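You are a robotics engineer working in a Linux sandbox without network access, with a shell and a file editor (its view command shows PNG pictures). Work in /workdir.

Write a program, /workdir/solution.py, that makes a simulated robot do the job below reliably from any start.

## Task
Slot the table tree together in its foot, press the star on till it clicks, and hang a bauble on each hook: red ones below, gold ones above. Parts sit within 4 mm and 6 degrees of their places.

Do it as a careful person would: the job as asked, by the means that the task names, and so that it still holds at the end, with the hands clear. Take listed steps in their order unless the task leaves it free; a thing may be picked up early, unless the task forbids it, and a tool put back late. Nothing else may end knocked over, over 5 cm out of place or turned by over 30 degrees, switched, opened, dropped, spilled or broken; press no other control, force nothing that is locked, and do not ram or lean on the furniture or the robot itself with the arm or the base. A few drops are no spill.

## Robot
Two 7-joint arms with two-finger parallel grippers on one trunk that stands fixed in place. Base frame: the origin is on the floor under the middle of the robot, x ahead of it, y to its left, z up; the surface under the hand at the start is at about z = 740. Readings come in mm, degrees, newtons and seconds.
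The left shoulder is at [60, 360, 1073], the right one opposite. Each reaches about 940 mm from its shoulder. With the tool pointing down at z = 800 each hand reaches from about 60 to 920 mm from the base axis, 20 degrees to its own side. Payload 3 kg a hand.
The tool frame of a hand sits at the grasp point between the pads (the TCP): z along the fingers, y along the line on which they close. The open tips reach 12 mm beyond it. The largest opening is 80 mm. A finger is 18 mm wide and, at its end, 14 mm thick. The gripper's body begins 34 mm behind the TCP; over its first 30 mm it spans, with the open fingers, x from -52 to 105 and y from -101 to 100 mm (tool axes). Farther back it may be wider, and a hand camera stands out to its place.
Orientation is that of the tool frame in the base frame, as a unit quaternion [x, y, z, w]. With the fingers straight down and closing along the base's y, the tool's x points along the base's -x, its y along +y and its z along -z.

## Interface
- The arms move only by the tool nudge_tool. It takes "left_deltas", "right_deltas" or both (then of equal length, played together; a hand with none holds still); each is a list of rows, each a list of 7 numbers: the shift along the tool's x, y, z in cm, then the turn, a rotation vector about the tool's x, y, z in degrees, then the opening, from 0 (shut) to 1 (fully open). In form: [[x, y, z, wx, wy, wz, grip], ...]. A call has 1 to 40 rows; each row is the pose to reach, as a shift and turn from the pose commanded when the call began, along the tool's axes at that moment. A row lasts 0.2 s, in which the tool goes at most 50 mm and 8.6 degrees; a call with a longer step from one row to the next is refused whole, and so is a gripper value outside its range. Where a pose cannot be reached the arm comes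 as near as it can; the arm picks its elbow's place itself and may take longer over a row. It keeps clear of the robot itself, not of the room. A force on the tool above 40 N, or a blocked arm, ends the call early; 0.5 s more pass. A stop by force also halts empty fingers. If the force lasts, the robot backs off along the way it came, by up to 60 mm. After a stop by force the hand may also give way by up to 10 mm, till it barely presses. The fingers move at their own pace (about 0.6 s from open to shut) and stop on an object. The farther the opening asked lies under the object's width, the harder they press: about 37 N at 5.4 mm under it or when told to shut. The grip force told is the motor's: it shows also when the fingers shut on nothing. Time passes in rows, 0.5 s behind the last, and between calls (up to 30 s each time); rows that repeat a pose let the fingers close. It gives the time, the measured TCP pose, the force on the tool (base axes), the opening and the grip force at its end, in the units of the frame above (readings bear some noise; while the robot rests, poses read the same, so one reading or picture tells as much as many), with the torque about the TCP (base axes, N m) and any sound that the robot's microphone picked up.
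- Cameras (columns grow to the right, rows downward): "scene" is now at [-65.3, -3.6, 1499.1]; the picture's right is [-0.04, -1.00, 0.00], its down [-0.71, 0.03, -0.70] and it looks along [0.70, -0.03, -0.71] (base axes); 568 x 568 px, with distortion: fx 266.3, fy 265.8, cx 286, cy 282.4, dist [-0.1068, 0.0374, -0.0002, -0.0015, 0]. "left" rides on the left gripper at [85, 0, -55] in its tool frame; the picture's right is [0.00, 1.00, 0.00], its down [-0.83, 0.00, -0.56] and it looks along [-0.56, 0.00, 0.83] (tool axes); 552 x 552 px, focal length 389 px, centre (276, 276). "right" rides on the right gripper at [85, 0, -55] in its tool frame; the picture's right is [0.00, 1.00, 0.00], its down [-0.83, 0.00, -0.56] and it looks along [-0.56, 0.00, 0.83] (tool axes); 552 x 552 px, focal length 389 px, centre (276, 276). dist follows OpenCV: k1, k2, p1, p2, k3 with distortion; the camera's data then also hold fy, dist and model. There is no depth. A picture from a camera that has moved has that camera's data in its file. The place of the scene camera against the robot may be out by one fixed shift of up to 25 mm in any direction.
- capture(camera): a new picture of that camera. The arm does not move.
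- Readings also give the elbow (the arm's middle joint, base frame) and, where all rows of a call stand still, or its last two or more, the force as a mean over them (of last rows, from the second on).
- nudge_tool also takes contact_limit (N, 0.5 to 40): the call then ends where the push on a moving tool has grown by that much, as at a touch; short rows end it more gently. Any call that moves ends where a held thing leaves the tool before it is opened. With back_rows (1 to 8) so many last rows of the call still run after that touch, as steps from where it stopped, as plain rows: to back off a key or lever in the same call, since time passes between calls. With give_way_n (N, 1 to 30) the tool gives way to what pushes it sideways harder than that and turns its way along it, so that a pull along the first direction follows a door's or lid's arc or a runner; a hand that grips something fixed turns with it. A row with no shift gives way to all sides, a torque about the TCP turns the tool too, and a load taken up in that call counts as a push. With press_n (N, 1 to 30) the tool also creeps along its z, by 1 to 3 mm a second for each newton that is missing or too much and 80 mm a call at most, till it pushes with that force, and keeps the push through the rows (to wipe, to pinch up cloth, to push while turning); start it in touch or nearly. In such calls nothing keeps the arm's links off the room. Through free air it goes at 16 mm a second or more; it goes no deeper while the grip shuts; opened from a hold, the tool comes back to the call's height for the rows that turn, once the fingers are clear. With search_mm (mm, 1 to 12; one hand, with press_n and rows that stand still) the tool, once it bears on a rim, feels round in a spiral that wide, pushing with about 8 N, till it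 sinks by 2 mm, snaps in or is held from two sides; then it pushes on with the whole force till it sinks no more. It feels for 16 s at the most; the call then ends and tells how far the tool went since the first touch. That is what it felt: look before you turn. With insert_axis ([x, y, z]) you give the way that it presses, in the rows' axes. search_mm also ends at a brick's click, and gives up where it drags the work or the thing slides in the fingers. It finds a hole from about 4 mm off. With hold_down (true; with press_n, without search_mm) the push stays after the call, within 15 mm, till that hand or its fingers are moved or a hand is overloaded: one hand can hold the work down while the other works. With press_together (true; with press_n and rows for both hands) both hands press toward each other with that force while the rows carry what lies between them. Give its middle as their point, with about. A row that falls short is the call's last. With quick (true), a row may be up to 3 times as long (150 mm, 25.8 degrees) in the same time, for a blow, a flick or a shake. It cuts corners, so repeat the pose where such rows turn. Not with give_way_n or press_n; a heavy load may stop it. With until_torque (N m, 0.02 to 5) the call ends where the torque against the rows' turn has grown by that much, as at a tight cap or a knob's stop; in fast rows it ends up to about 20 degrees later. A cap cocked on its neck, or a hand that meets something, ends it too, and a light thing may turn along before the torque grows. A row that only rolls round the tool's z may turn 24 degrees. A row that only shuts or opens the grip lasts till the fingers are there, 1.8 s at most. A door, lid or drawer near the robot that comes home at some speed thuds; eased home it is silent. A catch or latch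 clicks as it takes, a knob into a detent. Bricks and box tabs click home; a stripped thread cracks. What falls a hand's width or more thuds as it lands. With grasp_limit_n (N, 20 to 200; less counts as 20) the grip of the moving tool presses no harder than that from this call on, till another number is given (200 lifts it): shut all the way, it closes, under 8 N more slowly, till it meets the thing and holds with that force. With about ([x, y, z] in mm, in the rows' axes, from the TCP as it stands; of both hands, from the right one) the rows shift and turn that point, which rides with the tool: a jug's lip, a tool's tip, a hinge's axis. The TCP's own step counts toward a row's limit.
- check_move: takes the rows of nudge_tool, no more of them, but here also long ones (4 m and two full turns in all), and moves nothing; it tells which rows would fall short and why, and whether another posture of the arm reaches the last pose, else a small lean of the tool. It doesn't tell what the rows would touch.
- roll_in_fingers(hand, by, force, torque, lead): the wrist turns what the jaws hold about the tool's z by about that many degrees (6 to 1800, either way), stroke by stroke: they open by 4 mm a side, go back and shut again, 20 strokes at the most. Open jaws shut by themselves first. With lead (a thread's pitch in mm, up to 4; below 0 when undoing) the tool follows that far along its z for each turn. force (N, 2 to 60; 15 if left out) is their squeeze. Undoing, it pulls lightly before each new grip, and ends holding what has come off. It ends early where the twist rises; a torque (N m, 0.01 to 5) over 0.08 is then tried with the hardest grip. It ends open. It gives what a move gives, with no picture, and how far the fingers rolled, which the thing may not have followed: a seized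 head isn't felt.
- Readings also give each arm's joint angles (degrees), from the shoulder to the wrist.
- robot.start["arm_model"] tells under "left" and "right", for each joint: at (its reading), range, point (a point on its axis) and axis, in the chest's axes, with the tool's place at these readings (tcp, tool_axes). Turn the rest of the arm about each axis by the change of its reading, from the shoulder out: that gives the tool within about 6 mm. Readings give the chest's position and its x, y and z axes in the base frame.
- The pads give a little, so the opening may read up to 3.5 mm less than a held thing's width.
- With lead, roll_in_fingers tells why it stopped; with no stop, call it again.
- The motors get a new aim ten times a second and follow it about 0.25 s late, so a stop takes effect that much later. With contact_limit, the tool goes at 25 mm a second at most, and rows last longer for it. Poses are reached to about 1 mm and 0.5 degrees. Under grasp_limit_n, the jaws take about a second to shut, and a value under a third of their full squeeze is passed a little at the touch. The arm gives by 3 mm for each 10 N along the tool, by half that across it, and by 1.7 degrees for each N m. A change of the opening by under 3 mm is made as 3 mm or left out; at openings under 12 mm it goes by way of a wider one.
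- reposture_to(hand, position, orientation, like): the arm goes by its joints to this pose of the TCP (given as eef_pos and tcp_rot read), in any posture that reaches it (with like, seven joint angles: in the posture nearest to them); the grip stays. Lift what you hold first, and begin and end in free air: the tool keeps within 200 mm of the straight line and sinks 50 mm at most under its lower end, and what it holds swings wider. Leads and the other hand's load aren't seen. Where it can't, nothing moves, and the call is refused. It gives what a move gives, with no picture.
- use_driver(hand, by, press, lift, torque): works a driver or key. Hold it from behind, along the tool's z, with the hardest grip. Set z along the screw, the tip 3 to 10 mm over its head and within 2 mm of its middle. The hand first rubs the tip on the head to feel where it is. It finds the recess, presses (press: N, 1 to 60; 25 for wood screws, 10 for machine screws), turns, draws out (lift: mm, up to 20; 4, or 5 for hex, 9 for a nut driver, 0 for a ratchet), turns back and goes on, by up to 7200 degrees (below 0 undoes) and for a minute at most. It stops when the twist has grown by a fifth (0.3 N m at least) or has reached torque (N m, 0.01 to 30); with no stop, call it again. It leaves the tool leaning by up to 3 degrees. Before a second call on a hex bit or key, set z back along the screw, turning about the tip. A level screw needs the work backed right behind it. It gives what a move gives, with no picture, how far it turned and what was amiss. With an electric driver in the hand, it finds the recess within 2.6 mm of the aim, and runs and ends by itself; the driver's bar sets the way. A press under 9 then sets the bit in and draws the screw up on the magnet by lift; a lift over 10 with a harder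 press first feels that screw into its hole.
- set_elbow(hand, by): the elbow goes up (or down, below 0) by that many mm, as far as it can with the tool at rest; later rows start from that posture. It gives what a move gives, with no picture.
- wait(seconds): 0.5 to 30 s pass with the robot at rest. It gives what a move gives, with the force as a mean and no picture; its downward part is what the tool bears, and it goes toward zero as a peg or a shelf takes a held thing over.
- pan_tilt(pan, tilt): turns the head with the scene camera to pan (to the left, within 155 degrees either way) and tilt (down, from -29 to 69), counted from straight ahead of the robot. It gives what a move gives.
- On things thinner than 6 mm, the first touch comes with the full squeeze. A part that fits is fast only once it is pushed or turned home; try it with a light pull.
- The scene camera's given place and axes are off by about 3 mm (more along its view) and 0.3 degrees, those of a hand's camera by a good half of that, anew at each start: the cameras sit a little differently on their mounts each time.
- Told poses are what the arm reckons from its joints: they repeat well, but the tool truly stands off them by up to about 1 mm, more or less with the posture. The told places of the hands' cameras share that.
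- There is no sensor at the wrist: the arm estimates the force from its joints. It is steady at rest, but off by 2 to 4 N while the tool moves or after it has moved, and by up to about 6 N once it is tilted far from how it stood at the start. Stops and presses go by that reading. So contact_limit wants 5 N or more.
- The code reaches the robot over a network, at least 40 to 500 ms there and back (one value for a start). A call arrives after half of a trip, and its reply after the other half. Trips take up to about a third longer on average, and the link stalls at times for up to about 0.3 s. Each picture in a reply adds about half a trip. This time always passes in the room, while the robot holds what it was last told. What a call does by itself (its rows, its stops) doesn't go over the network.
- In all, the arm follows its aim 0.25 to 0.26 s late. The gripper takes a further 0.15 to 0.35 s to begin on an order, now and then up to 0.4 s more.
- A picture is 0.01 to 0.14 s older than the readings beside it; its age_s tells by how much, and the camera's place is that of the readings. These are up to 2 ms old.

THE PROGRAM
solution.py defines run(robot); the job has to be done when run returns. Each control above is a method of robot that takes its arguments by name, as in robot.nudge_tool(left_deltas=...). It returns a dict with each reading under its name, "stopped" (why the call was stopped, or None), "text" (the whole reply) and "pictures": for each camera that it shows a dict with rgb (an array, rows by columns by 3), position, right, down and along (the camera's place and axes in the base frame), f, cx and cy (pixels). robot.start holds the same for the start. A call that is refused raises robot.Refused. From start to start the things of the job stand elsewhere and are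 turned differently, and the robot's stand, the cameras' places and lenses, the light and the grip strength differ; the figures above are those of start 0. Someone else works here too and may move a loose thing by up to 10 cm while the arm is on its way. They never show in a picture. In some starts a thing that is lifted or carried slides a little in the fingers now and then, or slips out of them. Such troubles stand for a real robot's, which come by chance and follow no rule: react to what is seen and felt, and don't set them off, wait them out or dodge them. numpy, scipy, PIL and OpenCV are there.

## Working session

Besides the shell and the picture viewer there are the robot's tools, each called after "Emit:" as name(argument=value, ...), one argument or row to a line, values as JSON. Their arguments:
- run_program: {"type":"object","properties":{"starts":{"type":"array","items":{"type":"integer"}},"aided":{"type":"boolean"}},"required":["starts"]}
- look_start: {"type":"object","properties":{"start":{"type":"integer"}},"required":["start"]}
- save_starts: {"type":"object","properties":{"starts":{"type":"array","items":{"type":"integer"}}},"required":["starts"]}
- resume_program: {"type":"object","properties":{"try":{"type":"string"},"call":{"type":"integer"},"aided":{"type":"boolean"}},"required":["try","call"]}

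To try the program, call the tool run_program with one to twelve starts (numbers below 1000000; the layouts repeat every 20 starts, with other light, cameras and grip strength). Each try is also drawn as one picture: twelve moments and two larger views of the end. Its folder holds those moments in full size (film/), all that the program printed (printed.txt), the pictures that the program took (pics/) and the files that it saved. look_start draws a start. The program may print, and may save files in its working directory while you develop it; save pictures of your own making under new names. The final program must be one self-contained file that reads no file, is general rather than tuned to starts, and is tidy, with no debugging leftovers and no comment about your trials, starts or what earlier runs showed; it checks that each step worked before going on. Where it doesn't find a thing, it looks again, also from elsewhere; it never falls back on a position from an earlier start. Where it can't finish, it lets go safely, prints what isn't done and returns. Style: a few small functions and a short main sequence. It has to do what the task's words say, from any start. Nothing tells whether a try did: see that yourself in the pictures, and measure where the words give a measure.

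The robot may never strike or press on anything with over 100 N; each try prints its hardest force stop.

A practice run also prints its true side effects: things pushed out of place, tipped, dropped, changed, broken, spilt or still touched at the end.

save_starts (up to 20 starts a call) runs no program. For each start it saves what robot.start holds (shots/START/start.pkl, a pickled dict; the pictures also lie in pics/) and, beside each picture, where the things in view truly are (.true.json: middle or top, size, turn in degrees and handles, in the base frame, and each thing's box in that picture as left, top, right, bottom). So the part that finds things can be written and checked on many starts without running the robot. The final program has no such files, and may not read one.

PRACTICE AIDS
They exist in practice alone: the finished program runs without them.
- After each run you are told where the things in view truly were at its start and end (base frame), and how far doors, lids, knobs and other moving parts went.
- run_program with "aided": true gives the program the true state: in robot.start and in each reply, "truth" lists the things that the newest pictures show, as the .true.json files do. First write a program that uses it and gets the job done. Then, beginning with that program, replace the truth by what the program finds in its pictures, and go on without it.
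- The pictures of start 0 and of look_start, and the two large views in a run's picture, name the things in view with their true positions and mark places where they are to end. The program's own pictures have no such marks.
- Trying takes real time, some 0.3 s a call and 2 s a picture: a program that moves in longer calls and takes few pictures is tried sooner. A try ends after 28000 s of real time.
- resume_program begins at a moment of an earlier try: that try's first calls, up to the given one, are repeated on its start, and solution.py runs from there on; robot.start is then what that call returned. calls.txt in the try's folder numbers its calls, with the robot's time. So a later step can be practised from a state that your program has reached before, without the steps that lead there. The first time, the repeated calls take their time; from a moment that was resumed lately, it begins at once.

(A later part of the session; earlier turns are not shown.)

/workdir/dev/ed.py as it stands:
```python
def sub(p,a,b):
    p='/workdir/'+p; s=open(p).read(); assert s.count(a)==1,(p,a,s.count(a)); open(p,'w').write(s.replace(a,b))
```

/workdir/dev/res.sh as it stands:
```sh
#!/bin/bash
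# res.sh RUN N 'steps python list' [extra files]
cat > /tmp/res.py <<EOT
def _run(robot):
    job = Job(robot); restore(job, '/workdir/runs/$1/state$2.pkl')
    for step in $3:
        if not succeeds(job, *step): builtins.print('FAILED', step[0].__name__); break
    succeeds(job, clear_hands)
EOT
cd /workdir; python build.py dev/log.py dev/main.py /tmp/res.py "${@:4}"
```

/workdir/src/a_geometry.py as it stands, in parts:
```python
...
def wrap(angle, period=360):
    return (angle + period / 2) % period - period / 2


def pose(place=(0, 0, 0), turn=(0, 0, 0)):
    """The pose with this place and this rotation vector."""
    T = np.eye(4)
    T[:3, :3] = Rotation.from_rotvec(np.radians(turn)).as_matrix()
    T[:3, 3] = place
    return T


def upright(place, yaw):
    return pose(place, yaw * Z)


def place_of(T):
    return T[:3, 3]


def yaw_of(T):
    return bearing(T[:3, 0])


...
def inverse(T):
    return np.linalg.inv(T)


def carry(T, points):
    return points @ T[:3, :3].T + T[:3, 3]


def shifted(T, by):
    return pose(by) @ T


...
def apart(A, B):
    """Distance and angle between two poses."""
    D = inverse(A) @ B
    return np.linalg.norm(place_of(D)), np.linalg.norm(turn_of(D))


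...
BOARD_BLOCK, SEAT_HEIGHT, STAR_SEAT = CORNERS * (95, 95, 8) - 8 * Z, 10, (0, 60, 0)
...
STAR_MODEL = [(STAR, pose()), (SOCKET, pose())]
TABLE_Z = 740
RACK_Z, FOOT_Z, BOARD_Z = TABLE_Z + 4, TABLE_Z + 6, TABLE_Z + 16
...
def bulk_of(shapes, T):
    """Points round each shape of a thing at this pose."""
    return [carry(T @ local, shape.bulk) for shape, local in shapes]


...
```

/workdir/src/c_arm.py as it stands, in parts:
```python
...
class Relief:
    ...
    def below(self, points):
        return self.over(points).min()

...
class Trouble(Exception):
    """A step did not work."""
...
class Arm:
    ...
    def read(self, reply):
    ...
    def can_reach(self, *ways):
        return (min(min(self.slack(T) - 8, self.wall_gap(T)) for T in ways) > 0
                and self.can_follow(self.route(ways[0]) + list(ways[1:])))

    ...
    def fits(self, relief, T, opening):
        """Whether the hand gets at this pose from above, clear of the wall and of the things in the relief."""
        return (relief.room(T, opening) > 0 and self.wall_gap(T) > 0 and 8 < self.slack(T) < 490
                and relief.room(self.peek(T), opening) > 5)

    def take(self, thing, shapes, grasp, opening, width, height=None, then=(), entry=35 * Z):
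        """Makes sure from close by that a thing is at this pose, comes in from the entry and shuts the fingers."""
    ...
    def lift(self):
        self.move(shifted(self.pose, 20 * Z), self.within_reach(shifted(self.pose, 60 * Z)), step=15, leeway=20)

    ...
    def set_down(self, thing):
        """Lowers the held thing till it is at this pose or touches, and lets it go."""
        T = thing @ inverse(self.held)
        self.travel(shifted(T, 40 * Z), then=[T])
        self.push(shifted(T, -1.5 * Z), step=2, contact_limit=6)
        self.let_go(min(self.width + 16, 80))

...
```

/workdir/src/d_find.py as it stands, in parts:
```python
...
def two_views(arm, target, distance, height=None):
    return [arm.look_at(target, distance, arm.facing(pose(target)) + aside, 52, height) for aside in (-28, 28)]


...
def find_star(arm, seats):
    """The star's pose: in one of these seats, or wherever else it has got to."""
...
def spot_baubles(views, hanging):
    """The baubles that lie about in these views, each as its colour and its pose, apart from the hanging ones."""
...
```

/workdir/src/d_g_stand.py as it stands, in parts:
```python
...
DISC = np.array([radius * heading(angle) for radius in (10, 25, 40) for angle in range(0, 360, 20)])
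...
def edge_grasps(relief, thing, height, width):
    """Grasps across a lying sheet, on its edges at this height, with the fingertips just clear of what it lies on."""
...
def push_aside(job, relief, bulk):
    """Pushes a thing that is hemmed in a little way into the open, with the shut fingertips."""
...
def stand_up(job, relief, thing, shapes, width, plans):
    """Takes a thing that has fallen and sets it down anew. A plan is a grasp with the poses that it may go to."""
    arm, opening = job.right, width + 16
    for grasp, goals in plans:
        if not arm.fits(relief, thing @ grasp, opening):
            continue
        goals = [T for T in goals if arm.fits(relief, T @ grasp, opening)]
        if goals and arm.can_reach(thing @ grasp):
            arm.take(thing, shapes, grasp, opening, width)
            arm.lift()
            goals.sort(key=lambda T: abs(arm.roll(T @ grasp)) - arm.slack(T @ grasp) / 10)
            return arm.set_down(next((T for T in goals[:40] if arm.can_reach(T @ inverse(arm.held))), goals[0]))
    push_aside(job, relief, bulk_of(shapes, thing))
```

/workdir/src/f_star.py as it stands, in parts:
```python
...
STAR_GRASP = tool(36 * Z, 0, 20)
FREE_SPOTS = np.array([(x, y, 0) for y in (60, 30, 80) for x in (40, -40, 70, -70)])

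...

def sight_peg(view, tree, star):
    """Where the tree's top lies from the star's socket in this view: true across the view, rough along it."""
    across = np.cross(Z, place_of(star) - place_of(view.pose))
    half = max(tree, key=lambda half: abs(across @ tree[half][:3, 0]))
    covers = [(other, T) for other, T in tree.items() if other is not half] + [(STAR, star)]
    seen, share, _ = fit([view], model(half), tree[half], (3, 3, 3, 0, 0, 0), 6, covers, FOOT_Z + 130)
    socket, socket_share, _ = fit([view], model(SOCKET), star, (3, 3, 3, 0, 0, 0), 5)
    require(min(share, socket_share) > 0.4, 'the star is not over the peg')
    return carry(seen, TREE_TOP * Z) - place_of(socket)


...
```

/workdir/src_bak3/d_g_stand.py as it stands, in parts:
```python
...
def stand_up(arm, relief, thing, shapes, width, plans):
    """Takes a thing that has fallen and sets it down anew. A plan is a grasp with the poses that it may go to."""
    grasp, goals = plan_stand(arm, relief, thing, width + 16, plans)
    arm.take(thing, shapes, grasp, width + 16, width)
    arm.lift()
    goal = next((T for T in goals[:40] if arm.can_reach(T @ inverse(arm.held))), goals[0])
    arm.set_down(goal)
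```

View /workdir/pics/tmp.png

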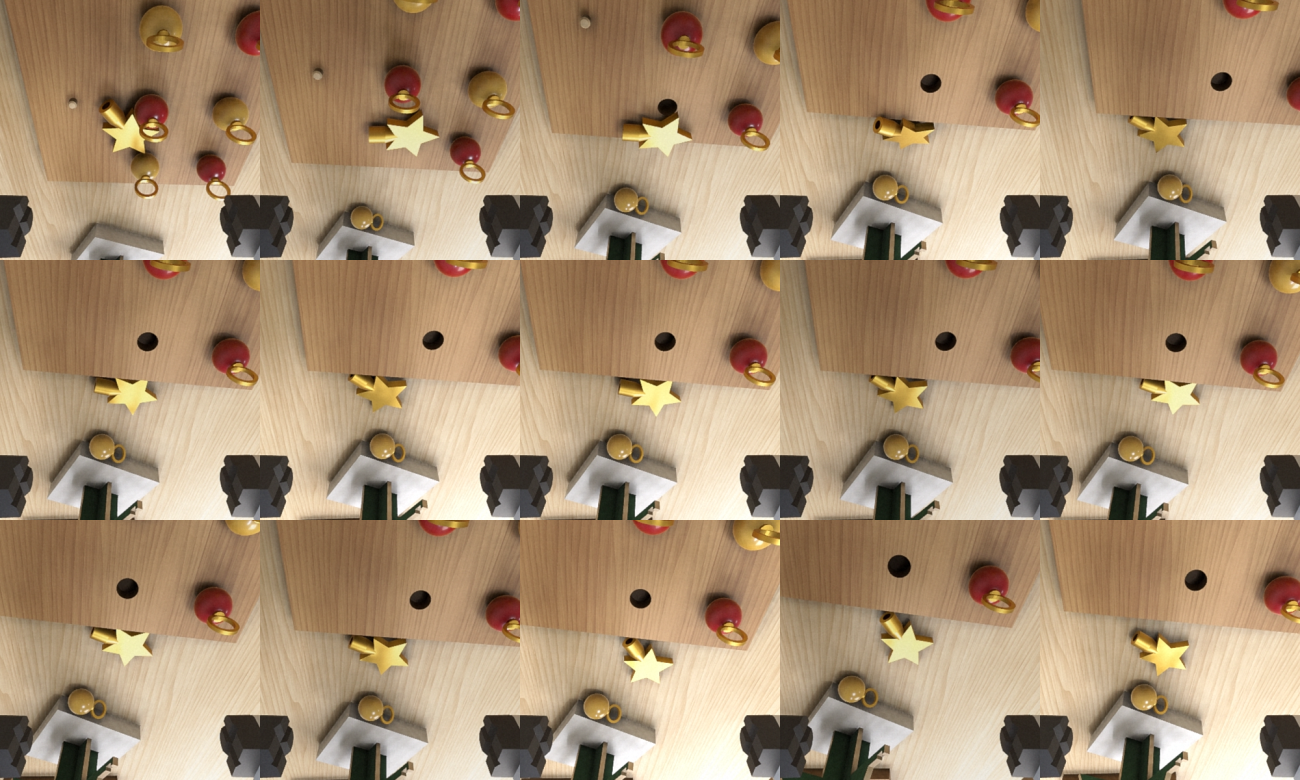

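```bash
cd /workdir && cat > /tmp/e.py <<'EOF'
exec(open('/workdir/dev/ed.py').read())
s=open('src/f_star.py').read()
a=s.index("FREE_SPOTS ="); b=s.index("def sight_peg")
s=s[:a]+'''STAR_MIDDLE, STAR_WIDTH = 34 * Z, 45.6


def star_plans(job, relief, star):
    """Ways to stand a lying star on the open table, or else to lay it there with its tip toward the robot."""
    spots = [upright(place_of(job.foot), way) @ pose((far, 0, TABLE_Z + 1 - FOOT_Z))
             for way in (160, 180, 200) for far in (150, 180)]
    spots = [T for T in spots if relief.below(carry(T, DISC)) > 0]
    standing = [T @ pose(turn=yaw * Z) for T in spots for yaw in range(0, 360, 30)]
    lying = [T @ pose(8 * Z, 90 * Z) @ pose(turn=93 * X) @ pose(turn=face * Z) for T in spots for face in (0, 180)]
    for points, goals in [(0, standing)] + [(points, lying) for points in (0, 2, -2, 1, -1)]:
        turn = pose(STAR_MIDDLE, 72 * points * Y) @ pose(-STAR_MIDDLE)
        for grasp in edge_grasps(relief, star @ turn, 43, STAR_WIDTH):
            yield turn @ grasp, goals


def take_star(job, top):
    """Lifts the star by its faces. If it has fallen over, it is first stood up."""
    arm, seat = job.right, job.board @ pose(STAR_SEAT)
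    seats = [seat, shifted(top, 3 * Z)]
    for _ in range(6):
        star = find_star(arm, seats)
        if apart(star, seat)[0] > 10:
            job.loose = spot_baubles(two_views(arm, place_of(job.board), 320), [])
        star = star @ pose(turn=180 * round(wrap(45 - yaw_of(star)) / 180) * Z)
        relief = job.relief(star @ pose(STAR_MIDDLE))
        for T in (star, star @ pose(turn=180 * Z)):
            if arm.fits(relief, T @ STAR_GRASP, 32):
                arm.take(T, STAR_MODEL, STAR_GRASP, 32, 8)
                return arm.lift()
        seats = [stand_up(job, relief, star, STAR_MODEL, STAR_WIDTH, star_plans(job, relief, star))]
    raise Trouble('the star does not stay standing')


'''+s[b:]
open('src/f_star.py','w').write(s)
sub('src/d_g_stand.py','''            return arm.set_down(next((T for T in goals[:40] if arm.can_reach(T @ inverse(arm.held))), goals[0]))
    push_aside(job, relief, bulk_of(shapes, thing))
''','''            goal = next((T for T in goals[:40] if arm.can_reach(T @ inverse(arm.held))), goals[0])
            arm.set_down(goal)
            return goal
    push_aside(job, relief, bulk_of(shapes, thing))
    return thing
''')
sub('src/d_g_stand.py','''"""Takes a thing that has fallen and sets it down anew. A plan is a grasp with the poses that it may go to."""''','''"""Sets a fallen thing down anew, and tells about where. A plan is a grasp with the poses that it may go to."""''')
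EOF
python /tmp/e.py; dev/res.sh 042_start31 304 '[(press_star,)]'
```

```text
(no output)
```

Emit:
resume_program(
  try="042_start31",
  call=304,
  aided=true,
)

```text
start 31: the program ran to its end; ended at 1279 s after 550 calls; force stops 0; side effects: none; picture: runs/046_start31/film.png
truly, at the start (base frame, mm): tree foot middle [728.0, -4.0, 750.0], turned -158.0 degrees; four-hook tree half middle [944.0, 93.0, 844.0], turned -105.0 degrees; two-hook tree half middle [872.0, 134.0, 850.0], turned -105.0 degrees; hanging bauble middle [528.0, -88.0, 776.0], turned -134.0 degrees; hanging bauble middle [530.0, -173.0, 776.0], turned -134.0 degrees; hanging bauble middle [487.0, -131.0, 776.0], turned -134.0 degrees; hanging bauble middle [572.0, -129.0, 776.0], turned -134.0 degrees; hanging bauble middle [446.0, -175.0, 776.0], turned -134.0 degrees; hanging bauble middle [489.0, -216.0, 776.0], turned -134.0 degrees; tree star middle [574.0, -214.0, 785.0], turned 136.0 degrees; bauble board middle [530.0, -173.0, 751.0], turned -134.0 degrees
truly, at the end (base frame, mm): tree foot middle [728.0, -4.0, 750.0], turned -158.0 degrees; four-hook tree half middle [728.0, -5.0, 846.0], turned -158.0 degrees; two-hook tree half middle [724.0, 5.0, 852.0], turned 112.0 degrees; hanging bauble middle [529.0, -88.0, 776.0], turned -134.0 degrees; hanging bauble middle [531.0, -173.0, 776.0], turned -134.0 degrees; hanging bauble middle [487.0, -132.0, 776.0], turned -134.0 degrees; hanging bauble middle [674.0, -47.0, 751.0], turned 10.0 degrees; hanging bauble middle [446.0, -175.0, 776.0], turned -134.0 degrees; hanging bauble middle [489.0, -217.0, 776.0], turned -134.0 degrees; tree star middle [728.0, -5.0, 975.0], turned -102.0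 degrees; bauble board middle [531.0, -173.0, 751.0], turned -134.0 degrees
press_star: the star does not stay standing
press_star: the star does not stay standing
press_star: it is no longer where it was seen
```

```bash
cd /workdir && grep "spot_anyhow\|limit\|^press\|GRIP\|find_star\|take" runs/046_start31/log.txt | awk '/spot_anyhow/{l=$0; next} {if(l)print l; l=""; print}' | cut -c1-95 | grep -v "w=0.0 t" | head -70
```

```text
  fit1 find_star gold n=2 share=0.00 [ 574.1 -213.7  756. ] yaw -133.0 tilt [0. 0.]
  fit2 find_star gold n=2 share=0.00 [727.3  -4.8 948.1] yaw -11.9 tilt [0. 0.]
  spot_anyhow 0.54 [ 555.9 -199.   758.3] yaw 171.8 tilt [88. 12.]
  #37 t=458.8 r 11 {'contact_limit': 8} p=[540.4, -214.5, 770.2] F=[-2.2, -0.5, 0.9] w=0.0 q=[2
  #38 t=464.8 r 27 {'contact_limit': 8} p=[566.3, -168.5, 768.8] F=[-1.6, -1.0, 1.5] w=0.0 q=[3
  fit3 find_star gold n=2 share=0.08 [ 556.4 -198.8  758.1] yaw -8.5 tilt [-87.8 -12.4]
  spot_anyhow 0.57 [ 579.9 -153.2  763.4] yaw 47.5 tilt [-96.   -1.9]
  fit4 take gold n=1 share=0.71 [ 579.9 -153.2  763.4] yaw 47.5 tilt [-96.   -1.9]
  #67 t=515.8 r 9 {'contact_limit': 10} p=[563.7, -131.1, 770.7] F=[-2.3, -0.4, 0.0] w=61.6 q=[
  #68 GRIP right w=44.5 t=517.5 p=[563.6, -131.1, 770.6]
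  #73 t=528.1 r 21 {'contact_limit': 6} p=[550.4, 2.5, 756.3] F=[-1.0, -0.3, 0.3] w=44.5 q=[42,
  fit5 find_star gold n=2 share=0.63 [576.   -4.  746.9] yaw 90.4 tilt [-93.6   0.5]
  fit6 take gold n=1 share=0.49 [576.   -4.5 746.8] yaw 90.4 tilt [-93.6   0.5]
  #93 t=559.4 r 8 {'contact_limit': 10} p=[549.5, 1.3, 755.9] F=[-0.2, 0.0, 0.7] w=61.6 q=[51, 
  #94 GRIP right w=44.5 t=561.1 p=[549.7, 1.3, 755.8]
  #99 t=571.7 r 21 {'contact_limit': 6} p=[550.5, 1.2, 756.9] F=[-1.1, -1.1, -0.2] w=44.5 q=[51
  fit7 find_star gold n=2 share=0.68 [576.7  -3.9 746.5] yaw 90.1 tilt [-93.    0.8]
  fit8 take gold n=1 share=0.50 [576.9  -4.1 746.6] yaw 90.1 tilt [-93.    0.8]
  #119 t=603.4 r 9 {'contact_limit': 10} p=[549.3, 2.4, 754.8] F=[-0.7, -1.1, 1.3] w=61.9 q=[62
  #120 GRIP right w=44.5 t=605.1 p=[549.3, 2.3, 754.8]
  #125 t=615.6 r 21 {'contact_limit': 6} p=[549.7, 3.7, 756.1] F=[-0.8, -0.5, 0.3] w=44.5 q=[61
  fit9 find_star gold n=2 share=0.60 [576.3  -1.5 746.5] yaw 90.0 tilt [-93.2   0.6]
  fit10 take gold n=1 share=0.53 [576.6  -1.6 746.6] yaw 90.0 tilt [-93.2   0.6]
  #145 t=646.9 r 9 {'contact_limit': 10} p=[549.1, 3.9, 754.7] F=[-0.9, -0.2, 1.5] w=61.6 q=[73
  #146 GRIP right w=44.5 t=648.7 p=[549.1, 4.0, 754.7]
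  #151 t=659.2 r 21 {'contact_limit': 6} p=[549.8, 1.8, 756.6] F=[-1.1, -1.3, 0.6] w=44.5 q=[72
  fit11 find_star gold n=2 share=0.65 [576.1  -3.  746.2] yaw 90.1 tilt [-93.1   0.4]
  fit12 take gold n=1 share=0.50 [576.2  -3.2 746.2] yaw 90.1 tilt [-93.1   0.4]
  #171 t=690.9 r 9 {'contact_limit': 10} p=[549.3, 2.3, 754.8] F=[0.0, -0.8, 1.0] w=61.6 q=[160
  #172 GRIP right w=44.5 t=692.6 p=[549.2, 2.4, 754.9]
  #177 t=703.1 r 21 {'contact_limit': 6} p=[549.2, 2.1, 755.8] F=[-1.0, -0.4, 0.6] w=44.5 q=[16
press_star: the star does not stay standing
  fit13 find_star gold n=2 share=0.00 [ 574.1 -213.7  756. ] yaw -133.0 tilt [0. 0.]
  fit14 find_star gold n=2 share=0.01 [726.6  -1.  947.8] yaw -11.9 tilt [-0. -0.]
  spot_anyhow 0.56 [576.9  -3.6 747.2] yaw -89.0 tilt [91.9 -1.4]
  fit15 take gold n=1 share=0.60 [576.9  -3.8 747.1] yaw 91.0 tilt [-91.9   1.4]
  #233 t=782.2 r 9 {'contact_limit': 10} p=[550.3, 1.7, 754.6] F=[-1.0, -0.4, 1.0] w=61.9 q=[62
  #234 GRIP right w=44.5 t=783.9 p=[550.3, 2.3, 754.6]
  #239 t=794.5 r 21 {'contact_limit': 6} p=[550.4, 2.4, 754.8] F=[-0.8, 0.5, 1.1] w=44.5 q=[62,
  fit16 find_star gold n=2 share=0.54 [577.   -3.8 746.4] yaw 89.4 tilt [-92.9  -3.8]
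  spot_anyhow 0.56 [576.5  -3.7 746.8] yaw -90.8 tilt [92.8  4.6]
  fit17 take gold n=1 share=0.54 [576.6  -4.  746.7] yaw 89.2 tilt [-92.8  -4.6]
  #268 t=842.3 r 9 {'contact_limit': 10} p=[549.8, 2.1, 755.6] F=[-0.3, -1.1, 0.9] w=61.6 q=[73
  #269 GRIP right w=44.5 t=844.0 p=[549.9, 2.1, 755.7]
  #274 t=854.6 r 21 {'contact_limit': 6} p=[550.6, 2.1, 756.5] F=[-1.0, -0.3, 1.5] w=44.1 q=[75
  fit18 find_star gold n=2 share=0.48 [577.8  -3.6 747. ] yaw 87.3 tilt [-91.3  -3. ]
  spot_anyhow 0.58 [577.8  -4.3 746.8] yaw 84.5 tilt [-91.7  -0.7]
  fit19 take gold n=1 share=0.55 [577.8  -4.6 746.6] yaw 84.5 tilt [-91.7  -0.7]
  #306 t=903.2 r 8 {'contact_limit': 10} p=[551.6, 2.9, 753.8] F=[-1.9, -1.0, 1.0] w=61.9 q=[16
  #307 GRIP right w=44.5 t=905.4 p=[551.6, 3.0, 753.3]
  #312 t=916.0 r 21 {'contact_limit': 6} p=[549.9, 1.3, 754.0] F=[-1.5, -1.0, 1.5] w=44.5 q=[16
  fit20 find_star gold n=2 share=0.60 [576.8  -4.3 746.1] yaw 89.0 tilt [-92.6  -3.6]
  fit21 take gold n=1 share=0.56 [577.1  -4.5 746.1] yaw 89.0 tilt [-92.6  -3.6]
  #332 t=947.2 r 8 {'contact_limit': 10} p=[550.0, 0.8, 754.2] F=[-1.3, -0.7, 1.0] w=61.6 q=[15
  #333 GRIP right w=44.5 t=948.9 p=[550.0, 0.8, 754.2]
  #338 t=959.5 r 21 {'contact_limit': 6} p=[549.6, 1.4, 755.2] F=[-0.9, -0.7, 1.0] w=44.5 q=[16
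  fit22 find_star gold n=2 share=0.64 [576.6  -3.2 746.1] yaw 90.0 tilt [-93.  -0.]
  fit23 take gold n=1 share=0.52 [576.7  -3.3 746.2] yaw 90.0 tilt [-93.  -0.]
  #358 t=990.5 r 9 {'contact_limit': 10} p=[548.9, 2.1, 754.4] F=[-0.5, -0.4, 1.4] w=61.6 q=[15
  #359 GRIP right w=44.5 t=992.3 p=[548.9, 2.1, 754.5]
  #364 t=1002.8 r 21 {'contact_limit': 6} p=[549.5, 1.8, 756.6] F=[-1.6, -0.6, 0.7] w=44.5 q=[1
  fit24 find_star gold n=2 share=0.60 [576.2  -3.9 746.8] yaw 89.9 tilt [-93.   -3.1]
  fit25 take gold n=1 share=0.67 [576.2  -3.4 746.6] yaw 89.9 tilt [-93.   -3.1]
  #384 t=1036.3 r 8 {'contact_limit': 10} p=[549.9, 1.4, 753.8] F=[-0.4, -1.0, 1.0] w=61.9 q=[1
  #385 GRIP right w=44.5 t=1038.1 p=[549.9, 1.4, 753.9]
  #390 t=1049.2 r 21 {'contact_limit': 6} p=[535.0, 70.9, 754.4] F=[-0.7, -1.3, 1.1] w=44.5 q=[
press_star: the star does not stay standing
  fit26 find_star gold n=2 share=0.00 [ 574.1 -213.7  756. ] yaw -133.0 tilt [0. 0.]
  fit27 find_star gold n=2 share=0.02 [726.1  -1.  947.8] yaw -11.9 tilt [-0. -0.]
  spot_anyhow 0.53 [555.9  53.1 753.1] yaw -111.7 tilt [97.1  3.4]
```

```bash
cd /workdir && ls src dev && wc -l src/* && cat build.py
```

```text
dev:
col.py
drops.py
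ed.py
ex1.py
ex2.py
ex3.py
ex4.py
ex5.py
ex6.py
ex7.py
fake.py
geo.py
lay.py
lg.sh
lib0.py
log.py
main.py
mont.py
off.py
plan1.py
plan2.py
res.sh
sab.py
t1.py
t2.py
t3.py
t4.py
t5.py
t6.py
t7.py
t8.py
v1.py
v2.py
v3.py
v4.py
v5.py
v6.py
v7.py
v8.py

src:
a_geometry.py
b_vision.py
c_arm.py
d_find.py
d_g_stand.py
e_tree.py
f_star.py
g_baubles.py
h_main.py
  234 src/a_geometry.py
  251 src/b_vision.py
  258 src/c_arm.py
  176 src/d_find.py
   59 src/d_g_stand.py
  223 src/e_tree.py
  101 src/f_star.py
  185 src/g_baubles.py
  101 src/h_main.py
 1588 total
import sys,glob
src=''.join(open(f).read() for f in sorted(glob.glob('/workdir/src/*.py')))
for f in sys.argv[1:]: src+='\n'+open(f).read()
open('/workdir/solution.py','w').write(src.rstrip()+'\n')
```

```bash
cd /workdir && cat src/a_geometry.py src/b_vision.py
```

```text
"""Slots the table tree together, presses its star on and hangs its six baubles.

Lengths are in mm and angles in degrees. A pose is a 4 x 4 matrix in the base frame.
"""
import itertools

import cv2
import numpy as np
from scipy.spatial import KDTree
from scipy.spatial.transform import Rotation

# ---------------------------------------------------------------- geometry

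X, Y, Z = np.eye(3)
CORNERS = np.array(list(itertools.product((-1, 1), repeat=3)))


def unit(v):
    return v / np.linalg.norm(v, axis=-1, keepdims=True)


def heading(angle):
    return np.array([np.cos(np.radians(angle)), np.sin(np.radians(angle)), 0.0])


def bearing(v):
    return np.degrees(np.arctan2(v[1], v[0]))


def wrap(angle, period=360):
    return (angle + period / 2) % period - period / 2


def pose(place=(0, 0, 0), turn=(0, 0, 0)):
    """The pose with this place and this rotation vector."""
    T = np.eye(4)
    T[:3, :3] = Rotation.from_rotvec(np.radians(turn)).as_matrix()
    T[:3, 3] = place
    return T


def upright(place, yaw):
    return pose(place, yaw * Z)


def place_of(T):
    return T[:3, 3]


def yaw_of(T):
    return bearing(T[:3, 0])


def turn_of(T):
    return np.degrees(Rotation.from_matrix(T[:3, :3]).as_rotvec())


def tilt_of(T):
    return np.degrees(np.arccos(np.clip(T[2, 2], -1, 1)))


def inverse(T):
    return np.linalg.inv(T)


def carry(T, points):
    return points @ T[:3, :3].T + T[:3, 3]


def shifted(T, by):
    return pose(by) @ T


def turned(T, angle, pivot):
    """This pose, turned about the upright through the pivot."""
    return upright(pivot, angle) @ shifted(T, -pivot)


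def apart(A, B):
    """Distance and angle between two poses."""
    D = inverse(A) @ B
    return np.linalg.norm(place_of(D)), np.linalg.norm(turn_of(D))


def gap(a, b):
    """The least distance between two sets of points."""
    return KDTree(a).query(b)[0].min()


def between(start, ways, step, turn):
    """Poses from start through ways, at most step mm and turn degrees apart."""
    out = []
    for goal in ways:
        far, angle = apart(start, goal)
        D = inverse(start) @ goal
        n = int(max(1, np.ceil(far / step), np.ceil(angle / turn)))
        out += [start @ pose(place_of(D) * k / n, turn_of(D) * k / n) for k in range(1, n + 1)]
        start = goal
    return out


def tool(place, yaw, lean):
    """Tool pose that faces yaw with the camera behind, the fingers swung forward from straight down by lean."""
    return upright(place, yaw) @ pose(turn=(180 - lean) * Y)


# ---------------------------------------------------------------- the parts

class Sheet:
    """An outline in the x-z plane with a thickness along y, told from its surroundings by a colour."""

    def __init__(self, loops, thickness, colour, spacing, face_only=False):
        self.loops = [np.insert(np.array(loop, float), 1, 0, axis=1) for loop in loops]
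        self.half, self.colour, self.face_only = thickness / 2, colour, face_only
        points, along = [], []
        for loop in self.loops:
            for a, b in zip(loop, np.roll(loop, -1, axis=0)):
                n = max(1, int(np.linalg.norm(b - a) / spacing))
                points += [a + (b - a) * (k + 0.5) / n for k in range(n)]
                along += [unit(b - a)] * n
        self.points, self.along = np.array(points), np.array(along)
        self.outward = np.cross(Y, self.along)
        self.bulk = np.vstack([self.loops[0] + side * self.half * Y for side in (1, -1)])

    def edges(self, eye):
        """Points of the outline as seen from eye, with its direction and the way out of the colour."""
        side = np.full(len(self.points), np.sign(eye[1]))
        if not self.face_only:
            side[np.sum((eye - self.points) * self.outward, axis=1) > 0] *= -1
        points = self.points + np.outer(side * self.half, Y)
        facing = np.abs(unit(eye - points)[:, 1]) > (0.12 if self.face_only else 0)
        return points[facing], self.along[facing], self.outward[facing]


class Ball:
    def __init__(self, radius, colour):
        self.radius, self.colour = radius, colour
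        self.bulk = radius * unit(np.array([way for way in itertools.product((-1, 0, 1), repeat=3) if any(way)]))

    def edges(self, eye):
        sight, sine = unit(eye), self.radius / np.linalg.norm(eye)
        a = unit(np.cross(sight, [0.31, 0.17, 0.93]))
        b = np.cross(sight, a)
        angles = np.linspace(0, 2 * np.pi, 48, endpoint=False)[:, None]
        outward = a * np.cos(angles) + b * np.sin(angles)
        return self.radius * (sine * sight + np.sqrt(1 - sine ** 2) * outward), np.cross(sight, outward), outward


class Tube:
    """The lower end of an upright tube, seen from above or from the side."""

    def __init__(self, radius, height, colour):
        self.radius, self.height, self.colour = radius, height, colour
        self.bulk = CORNERS * (radius, radius, height) + height * Z

    def edges(self, eye):
        wide = np.degrees(np.arccos(self.radius / np.linalg.norm(eye[:2])))
        sides = [(heading(bearing(eye) + a), z) for a in (wide, -wide) for z in np.arange(1.5, self.height, 0.7)]
        rim = [heading(bearing(eye) + a) for a in range(-50, 51, 10)]
        edges = [(self.radius * out + z * Z, Z, out) for out, z in sides]
        edges += [(self.radius * out, np.cross(Z, out), -Z) for out in rim]
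        return map(np.array, zip(*edges))


def mirrored(right, left):
    return right + [(-x, z) for x, z in reversed(left)]


def circle(radius, n):
    return [tuple(radius * heading(360 * k / n)[:2]) for k in range(n)]


def hook(tip, z):
    return [(tip, z), (tip, z + 7), (tip - 3, z + 7), (tip - 3, z + 4), (tip - 11, z + 4), (tip - 11, z + 7)]


# A half's frame lies under the middle of its trunk, with x toward its hooks.
TRUNK, CROWN = [(20.5, 0), (22, 2), (22, 66)], [(18, 166), (34, 166), (7, 200)]
HOOKED = TRUNK + hook(83.5, 66) + [(57.8, 73), (26, 126)] + hook(69.5, 126) + [(42.75, 133)] + CROWN
PLAIN = TRUNK + [(62, 66), (26, 126), (48, 126)] + CROWN
TOP_SLOT, LOW_SLOT = [(4.8, 200), (2.8, 196), (2.8, 100)], [(2.8, 100), (2.8, 4), (4.8, 0)]
PEG = [(2.5, 200), (2.5, 211), (1.5, 212)]
FOUR = Sheet([mirrored(HOOKED + TOP_SLOT, HOOKED + TOP_SLOT)], 5, 'green', 3, True)
TWO = Sheet([mirrored(LOW_SLOT + HOOKED + PEG, LOW_SLOT + PLAIN + PEG)], 5, 'green', 3, True)
NOTCH = {'red': np.array([76.5, 0, 70]), 'gold': np.array([62.5, 0, 130])}
TREE_TOP, PEG_TOP = 200, 212

# The rack's frame lies under its middle, level with the floor of its slots.
RACK_BLOCK = CORNERS * (105, 85, 12)
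IN_RACK = {FOUR: pose((16, 40, 0)), TWO: pose((-16, -40, 0))}
IN_FOOT = {FOUR: pose(), TWO: pose(turn=-90 * Z)}

# The foot's frame lies in the middle of its cross, level with the floor of its slots.
FOOT_HALF, FOOT_DEPTH = 50, 15
FOOT_BLOCK = CORNERS * (FOOT_HALF, FOOT_HALF, FOOT_DEPTH)
CROSS = [(2.75, -22.5), (2.75, -2.75), (22.5, -2.75), (22.5, 2.75), (2.75, 2.75), (2.75, 22.5)]
FOOT_TOP = Sheet([mirrored([(50, -50), (50, 50)], [(50, -50), (50, 50)]), mirrored(CROSS, CROSS)[::-1]],
                 0, 'white', 2.5, True)

# The star's frame lies under its socket; a bauble's lies in its ball, with x along its ring's axis.
STAR_POINTS = [tuple((10.8 if k % 2 == 0 else 24) * heading(36 * k - 90)[:2] + (0, 34)) for k in range(10)]
STAR, SOCKET = Sheet([STAR_POINTS], 8, 'gold', 2), Tube(7, 11, 'gold')
STAR_SHADOW = Sheet([[(7, 0), (7, 18.9), *STAR_POINTS[1:], (-7, 18.9), (-7, 0)]], 8, 'gold', 3)
RING = Sheet([circle(10, 32), circle(7.5, 24)[::-1]], 3, 'gold', 3)
RING_HOLE, BALL_DROP, BALL_RADIUS = 7.5, 23.3, 12.8
BALLS = {colour: Ball(BALL_RADIUS, colour) for colour in NOTCH}

# The board's frame lies in the middle of its top.
BOARD_BLOCK, SEAT_HEIGHT, STAR_SEAT = CORNERS * (95, 95, 8) - 8 * Z, 10, (0, 60, 0)
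BOARD_PEG = CORNERS * (3, 3, 12) + STAR_SEAT
SEATS = {'red': np.array([(0, 0, 0), (60, -60, 0), (-60, -60, 0)]),
         'gold': np.array([(60, 0, 0), (-60, 0, 0), (0, -60, 0)])}

# A model is a list of shapes, each with its pose in the thing's frame.
FOOT_MODEL = [(FOOT_TOP, pose((0, 0, FOOT_DEPTH), 90 * X))]
STAR_MODEL = [(STAR, pose()), (SOCKET, pose())]
TABLE_Z = 740
RACK_Z, FOOT_Z, BOARD_Z = TABLE_Z + 4, TABLE_Z + 6, TABLE_Z + 16
BALL_Z = BOARD_Z + SEAT_HEIGHT


def model(*shapes):
    return [(shape, pose()) for shape in shapes]


def bulk_of(shapes, T):
    """Points round each shape of a thing at this pose."""
    return [carry(T @ local, shape.bulk) for shape, local in shapes]


def bauble_model(colour):
    return [(BALLS[colour], pose()), (RING, pose(BALL_DROP * Z, 90 * Z))]


# ---------------------------------------------------------------- vision

CONTRAST = {'green': 0.10, 'white': 0.10, 'gold': 0.08, 'red': 0.15}


class View:
    """A picture, its camera and a map for each colour of the parts."""

    def __init__(self, picture, mount=None):
        axes = Rotation.from_matrix(np.transpose([picture[k] for k in ('right', 'down', 'along')]))
        self.told = pose(picture['position'], np.degrees(axes.as_rotvec()))
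        self.pose = self.told if mount is None else self.told @ mount
        self.focal = np.array([picture['f'], picture.get('fy', picture['f'])])
        self.centre = np.array([picture['cx'], picture['cy']]) - 0.5
        self.dist = np.array(picture.get('dist', np.zeros(5)), float)
        rgb = cv2.GaussianBlur(np.asarray(picture['rgb'], np.float32), (0, 0), 0.6)
        r, g, b = cv2.split(np.log(rgb + 8))
        self.maps = {'green': -rgb[..., 0] / 128, 'white': rgb[..., 2] / 128,
                     'red': r - g, 'gold': g - b - 0.6 * (r - g)}
        self.masks = {'green': (r - g < -0.13) & (g - b > 0.13),
                      'white': (np.abs(r - b) < 0.3) & (rgb[..., 2] > 60),
                      'red': r - g > 0.62, 'gold': (self.maps['gold'] > 0.39) & (r - g > -0.05)}
        self.tinged = dict(self.masks, green=(r - g < 0.1) & (g - b > 0.1))
        self.blind = np.zeros(rgb.shape[:2], np.uint8)

    def project(self, points, camera=None):
        camera = self.pose if camera is None else camera
        p = (points - place_of(camera)) @ camera[:3, :3]
        x, y = np.moveaxis(p[..., :2] / np.maximum(p[..., 2:], 5), -1, 0)
        if self.dist.any():
            k1, k2, p1, p2, k3 = self.dist
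            s = np.minimum(x * x + y * y, 3)
            g = 1 + s * (k1 + s * (k2 + s * k3))
            x, y = x * g + 2 * p1 * x * y + p2 * (s + 2 * x * x), y * g + p1 * (s + 2 * y * y) + 2 * p2 * x * y
        return np.stack([x, y], axis=-1) * self.focal + self.centre

    def at_height(self, pixel, z):
        """The point at height z that shows at this pixel."""
        xy = (np.array(pixel, float) - self.centre) / self.focal
        xy = cv2.undistortPoints(xy.reshape(1, 1, 2), np.eye(3), self.dist).ravel()
        ray = self.pose[:3, :3] @ np.append(xy, 1)
        return place_of(self.pose) + ray * (z - self.pose[2, 3]) / min(ray[2], -1e-3)

    def scale(self, point):
        """Pixels per mm at this point."""
        return self.focal[0] / max((point - place_of(self.pose)) @ self.pose[:3, 2], 20)

    def silhouette(self, sheet, T):
        mask = np.zeros_like(self.blind)
        front, back = (self.project(carry(T, sheet.loops[0] + side * sheet.half * Y)) for side in (1, -1))
        for polygon in (front, back, (front + back) / 2):
            cv2.fillPoly(mask, [np.int32(polygon.round())], 1)
        return mask

    def hide(self, points):
        """Marks the convex hull of these points as covered."""
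        cv2.fillPoly(self.blind, [cv2.convexHull(np.int32(self.project(points)))], 1)

    def hide_thing(self, shapes, T):
        for points in bulk_of(shapes, T):
            self.hide((points[:, None] + 2 * CORNERS).reshape(-1, 3))


def sample(image, pixels, border=0.0):
    pixels = np.float32(pixels)
    grid = pixels.reshape(len(pixels), -1, 2)
    values = cv2.remap(np.float32(image), grid[..., 0], grid[..., 1], cv2.INTER_LINEAR, borderValue=border)
    return values.reshape(pixels.shape[:-1])


def in_sight(view, points, covers):
    """Which points lie in the picture, free of the fingers, of the table and of the covering sheets."""
    pixels = view.project(points)
    free = sample(view.blind, pixels, 1.0) == 0
    free &= np.all((pixels > 3) & (pixels < np.array(view.blind.shape[::-1]) - 4), axis=1)
    for sheet, T in covers:
        eye, y = carry(inverse(T), place_of(view.pose))[1], carry(inverse(T), points)[:, 1]
        behind = (y * eye < 0) | (np.abs(y) < 8) | (abs(eye) < 8)
        free &= ~(behind & (sample(cv2.dilate(view.silhouette(sheet, T), np.ones((7, 7))), pixels) > 0))
    return free


def trace(view, shapes, T, reach, covers, floor):
    """Looks for the model's edges within reach (mm) of where pose T puts them.

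    Gives the model's points, the edge normals in the picture, and how far along these the edge lies (or NaN).
    """
    found = [(np.zeros((0, 3)), np.zeros((0, 2)), np.zeros(0))]
    for shape, local in shapes:
        S = T @ local
        points, along, outward = shape.edges(carry(inverse(S), place_of(view.pose)))
        if not len(points):
            continue
        keep = in_sight(view, carry(S, points), covers) & (carry(S, points)[:, 2] > floor)
        if not keep.any():
            continue
        points, along, outward = points[keep], along[keep], outward[keep]
        pixels = view.project(carry(S, points))
        tangent = unit(view.project(carry(S, points + 0.1 * along)) - pixels + 1e-9)
        normal = tangent[:, ::-1] * (1, -1)
        normal *= np.sign(np.sum((view.project(carry(S, points + 0.1 * outward)) - pixels) * normal, 1))[:, None]
        span = np.ceil(max(reach * view.scale(place_of(S)), 2))
        steps = np.arange(-span - 2.5, span + 3, 0.5)
        line = pixels[:, None] + steps[:, None] * normal[:, None]
        values = sum(sample(view.maps[shape.colour], line + k * tangent[:, None], np.nan) for k in (-1, 0, 1)) / 3
        drop = np.nan_to_num(values[:, :-4] - values[:, 4:])
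        inside = sum(sample(view.tinged[shape.colour], line[:, 3:-3] - k * normal[:, None]) for k in (1, 2, 3)) > 0.4
        steps, peak = steps[3:-3], drop[:, 1:-1]
        good = (peak >= drop[:, :-2]) & (peak > drop[:, 2:]) & (peak > CONTRAST[shape.colour]) & inside
        rows, best = np.arange(len(peak)), np.argmax(good * peak / (1 + (steps / span) ** 2), axis=1)
        a, b, c = (drop[rows, best + k] for k in range(3))
        offset = steps[best] + 0.25 * (a - c) / np.minimum(a - 2 * b + c, -1e-9)
        found.append((carry(local, points), normal,
                      np.where(good[rows, best], np.sum(pixels * normal, axis=1) + offset, np.nan)))
    return [np.concatenate(column) for column in zip(*found)]


def fit(views, shapes, guess, spread, reach, covers=(), floor=TABLE_Z, mount_spread=(0,) * 6):
    """Refines a pose on the edges in the views. Spreads tell how far each of its six parts may be off.

    Gives the pose, the share of the edges in sight that agree with it, and the mount of the views' camera.
    Blur moves all edges in or out alike, which the last of the unknowns takes up.
    """
    spread, x = np.array([*spread, *mount_spread, 0.5], float), np.zeros(13)
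    free = np.flatnonzero(spread)
    cameras = [view.pose for view in views]

    def poses(x):
        v = x * spread
        return guess @ pose(v[:3], v[3:6]), pose(v[6:9], v[9:12])

    def misses(x):
        T, mount = poses(x)
        return np.concatenate([np.sum(view.project(carry(T, points), camera @ mount) * normal, axis=1) - edge
                               for view, camera, (points, normal, edge) in zip(views, cameras, traces)]) + x[12] * spread[12]

    for share in (1, 0.7, 0.4, 0.2, 0.1):
        traces = [trace(view, shapes, poses(x)[0], reach * share, covers, floor) for view in views]
        softness = max(0.5, 0.3 * reach * share * views[0].scale(place_of(guess)))
        for _ in range(4):
            miss = misses(x)
            seen = np.isfinite(miss)
            slope = np.array([(misses(x + 1e-3 * np.eye(13)[k]) - miss)[seen] * 1e3 for k in free])
            weighted = slope / (1 + (miss[seen] / softness) ** 2) ** 2
            x[free] -= np.linalg.solve(weighted @ slope.T + np.eye(len(free)), weighted @ miss[seen] + x[free])
        for view, camera in zip(views, cameras):
            view.pose = camera @ poses(x)[1]
    agree = np.abs(misses(x)) < max(1.2, 0.7 * views[-1].scale(place_of(guess)))
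    return poses(x)[0], agree.sum() / max(len(agree), 25), inverse(views[0].told) @ views[0].pose


def blobs(view, colour, z):
    """Patches of a colour near the robot: their place if they lie at height z, and their area in square mm."""
    _, _, stats, centres = cv2.connectedComponentsWithStats(np.uint8(view.masks[colour]) & (1 - view.blind))
    found = [(view.at_height(centre, z), area) for centre, area in zip(centres[1:], stats[1:, 4]) if area >= 5]
    return [(p, area / view.scale(p) ** 2) for p, area in found if 200 < p[0] and np.hypot(*p[:2]) < 1150]


def level_grid(z, cell):
    return np.stack(np.meshgrid(np.arange(250, 1100, cell), np.arange(-550, 550, cell), z), axis=-1)[:, :, 0]


def spot_balls(view, colour):
    """Rough centres of the balls of this colour that lie about on the table."""
    grid = level_grid(BALL_Z, 2)
    disc = cv2.getStructuringElement(cv2.MORPH_ELLIPSE, (15, 15))
    filled = cv2.filter2D(sample(view.masks[colour] > view.blind, view.project(grid)), -1, disc / disc.sum())
    filled = cv2.GaussianBlur(filled, (0, 0), 1.5)
    return list(grid[(filled > 0.53) & (filled == cv2.dilate(filled, disc))])


def spot_foot(view):
    """Rough pose of the foot, a white square with a dark cross, and how well it matches."""
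    cell = 2.5
    grid = level_grid(FOOT_Z + FOOT_DEPTH, cell)
    pixels = view.project(grid)
    seen = sample(1 - view.blind, pixels) > 0.99
    light = sample(view.maps['white'], pixels) * seen
    white = sample(view.masks['white'], pixels) * seen
    plan = np.stack(np.meshgrid(*[np.arange(-32, 33) * cell] * 2, 0), axis=-1)[:, :, 0]
    best = (0, None)
    for yaw in range(0, 90, 5):
        far, near = (f(np.abs(carry(upright((0, 0, 0), -yaw), plan)[..., :2]), axis=-1) for f in (np.max, np.min))
        square = cv2.GaussianBlur(np.float32(far < FOOT_HALF), (0, 0), 1)
        cross = cv2.GaussianBlur(np.float32((far < 22.5) & (near < 2.75)), (0, 0), 1)[20:-20, 20:-20]
        score = cv2.matchTemplate(light, -cross, cv2.TM_CCOEFF_NORMED)[20:-20, 20:-20].clip(0)
        score *= cv2.matchTemplate(light + 0.5 * white, square, cv2.TM_CCOEFF_NORMED).clip(0)
        row, column = np.unravel_index(np.argmax(score), score.shape)
        if score[row, column] > best[0]:
            best = (score[row, column], upright(grid[row + 32, column + 32] - FOOT_DEPTH * Z, yaw))
    return best[1], best[0]


def spot_sheets(view, seats, z, middle):
    """Rough poses of upright sheets that stand in these seats at height z, from their colour: the likeliest first."""
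    colour = next(iter(seats)).colour
    mask = np.uint8(view.masks[colour]) & (1 - view.blind)

    def overlap(x, y, yaw):
        drawn = sum(view.silhouette(sheet, upright((x, y, z), yaw) @ seat) for sheet, seat in seats.items()) > 0
        left, top, width, height = cv2.boundingRect(np.uint8(drawn))
        rim = max(width, height) // 8
        box = np.s_[max(top - rim, 0):top + height + rim, max(left - rim, 0):left + width + rim]
        return np.count_nonzero(drawn[box] & mask[box]) / (np.count_nonzero((drawn[box] | mask[box]) > view.blind[box]) + 50)

    def climb(at):
        score, at = overlap(*at), np.array(at)
        for step in (1, 0.5, 0.25, 0.1):
            moves = step * np.vstack([np.eye(3), -np.eye(3)]) * (middle / 6, middle / 6, 16)
            while (best := max((overlap(*(at + move)), tuple(at + move)) for move in moves))[0] > score:
                score, at = best[0], np.array(best[1])
        return score, tuple(at)

    patches = sorted(blobs(view, colour, z + middle), key=lambda blob: -blob[1])[:4]
    seeds = [(*(p + middle / 3 * move)[:2], yaw) for p, _ in patches for yaw in range(0, 360, 20)
             for move in (0 * X, X, -X, Y, -Y)]
    found = sorted(map(climb, sorted(seeds, key=lambda seed: -overlap(*seed))[:8]), reverse=True)
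    return [upright((x, y, z), yaw) for score, (x, y, yaw) in found if score > 0.45]


def guess_poses(views, sheet, local, places, wander):
    """Poses of a thing that lies anyhow at one of these places, from the colour of its sheet: the likeliest first.

    The sheet has the pose local in the thing's frame. Random poses climb to where its outline parts the colours best.
    """
    random, every = np.random.default_rng(0), len(sheet.points) // 60 + 1
    size = np.linalg.norm(carry(local, sheet.points), axis=-1).max()

    def contrast(turns, places, share):
        blur, depth = share * size / 12, max(1, share * np.ptp(sheet.points[:, 2]) / 30)
        probes = [carry(local, (sheet.points + out * depth * sheet.outward)[::every]) for out in (-1.2, 2)]
        points = np.einsum('nij,kpj->nkpi', turns.as_matrix(), probes) + places[:, None, None]
        total = 0.1 * np.minimum(points[:, 0, :, 2].min(axis=1) - TABLE_Z + 2, 0) / blur
        for view in views:
            pixels = view.project(points)
            soft = sample(cv2.GaussianBlur(np.float32(view.masks[sheet.colour]), (0, 0),
                                           blur * view.scale(places[0])), pixels)
            total += np.mean((soft[:, 0] - soft[:, 1]) * (sample(view.blind, pixels[:, 0], 1.0) == 0), axis=1)
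        return total

    turns = Rotation.from_quat(random.normal(size=(3000, 4)))
    places = random.choice(places, 3000) + wander * random.normal(size=(3000, 3))
    for share, kept in zip(np.geomspace(1, 0.15, 12), np.geomspace(120, 8, 12).astype(int)):
        parents = np.argsort(-contrast(turns, places, share))[:kept].repeat(16)
        stir = share * random.normal(size=(2, len(parents), 3)) * (np.arange(len(parents)) % 16 > 0)[:, None]
        turns, places = Rotation.from_rotvec(0.15 * stir[0]) * turns[parents], places[parents] + wander * stir[1]
        best = contrast(turns, places, share).reshape(kept, 16).argmax(axis=1) + 16 * np.arange(kept)
        turns, places = turns[best], places[best]
    return [pose(place, np.degrees(turn)) for place, turn in zip(places, turns.as_rotvec())]
```

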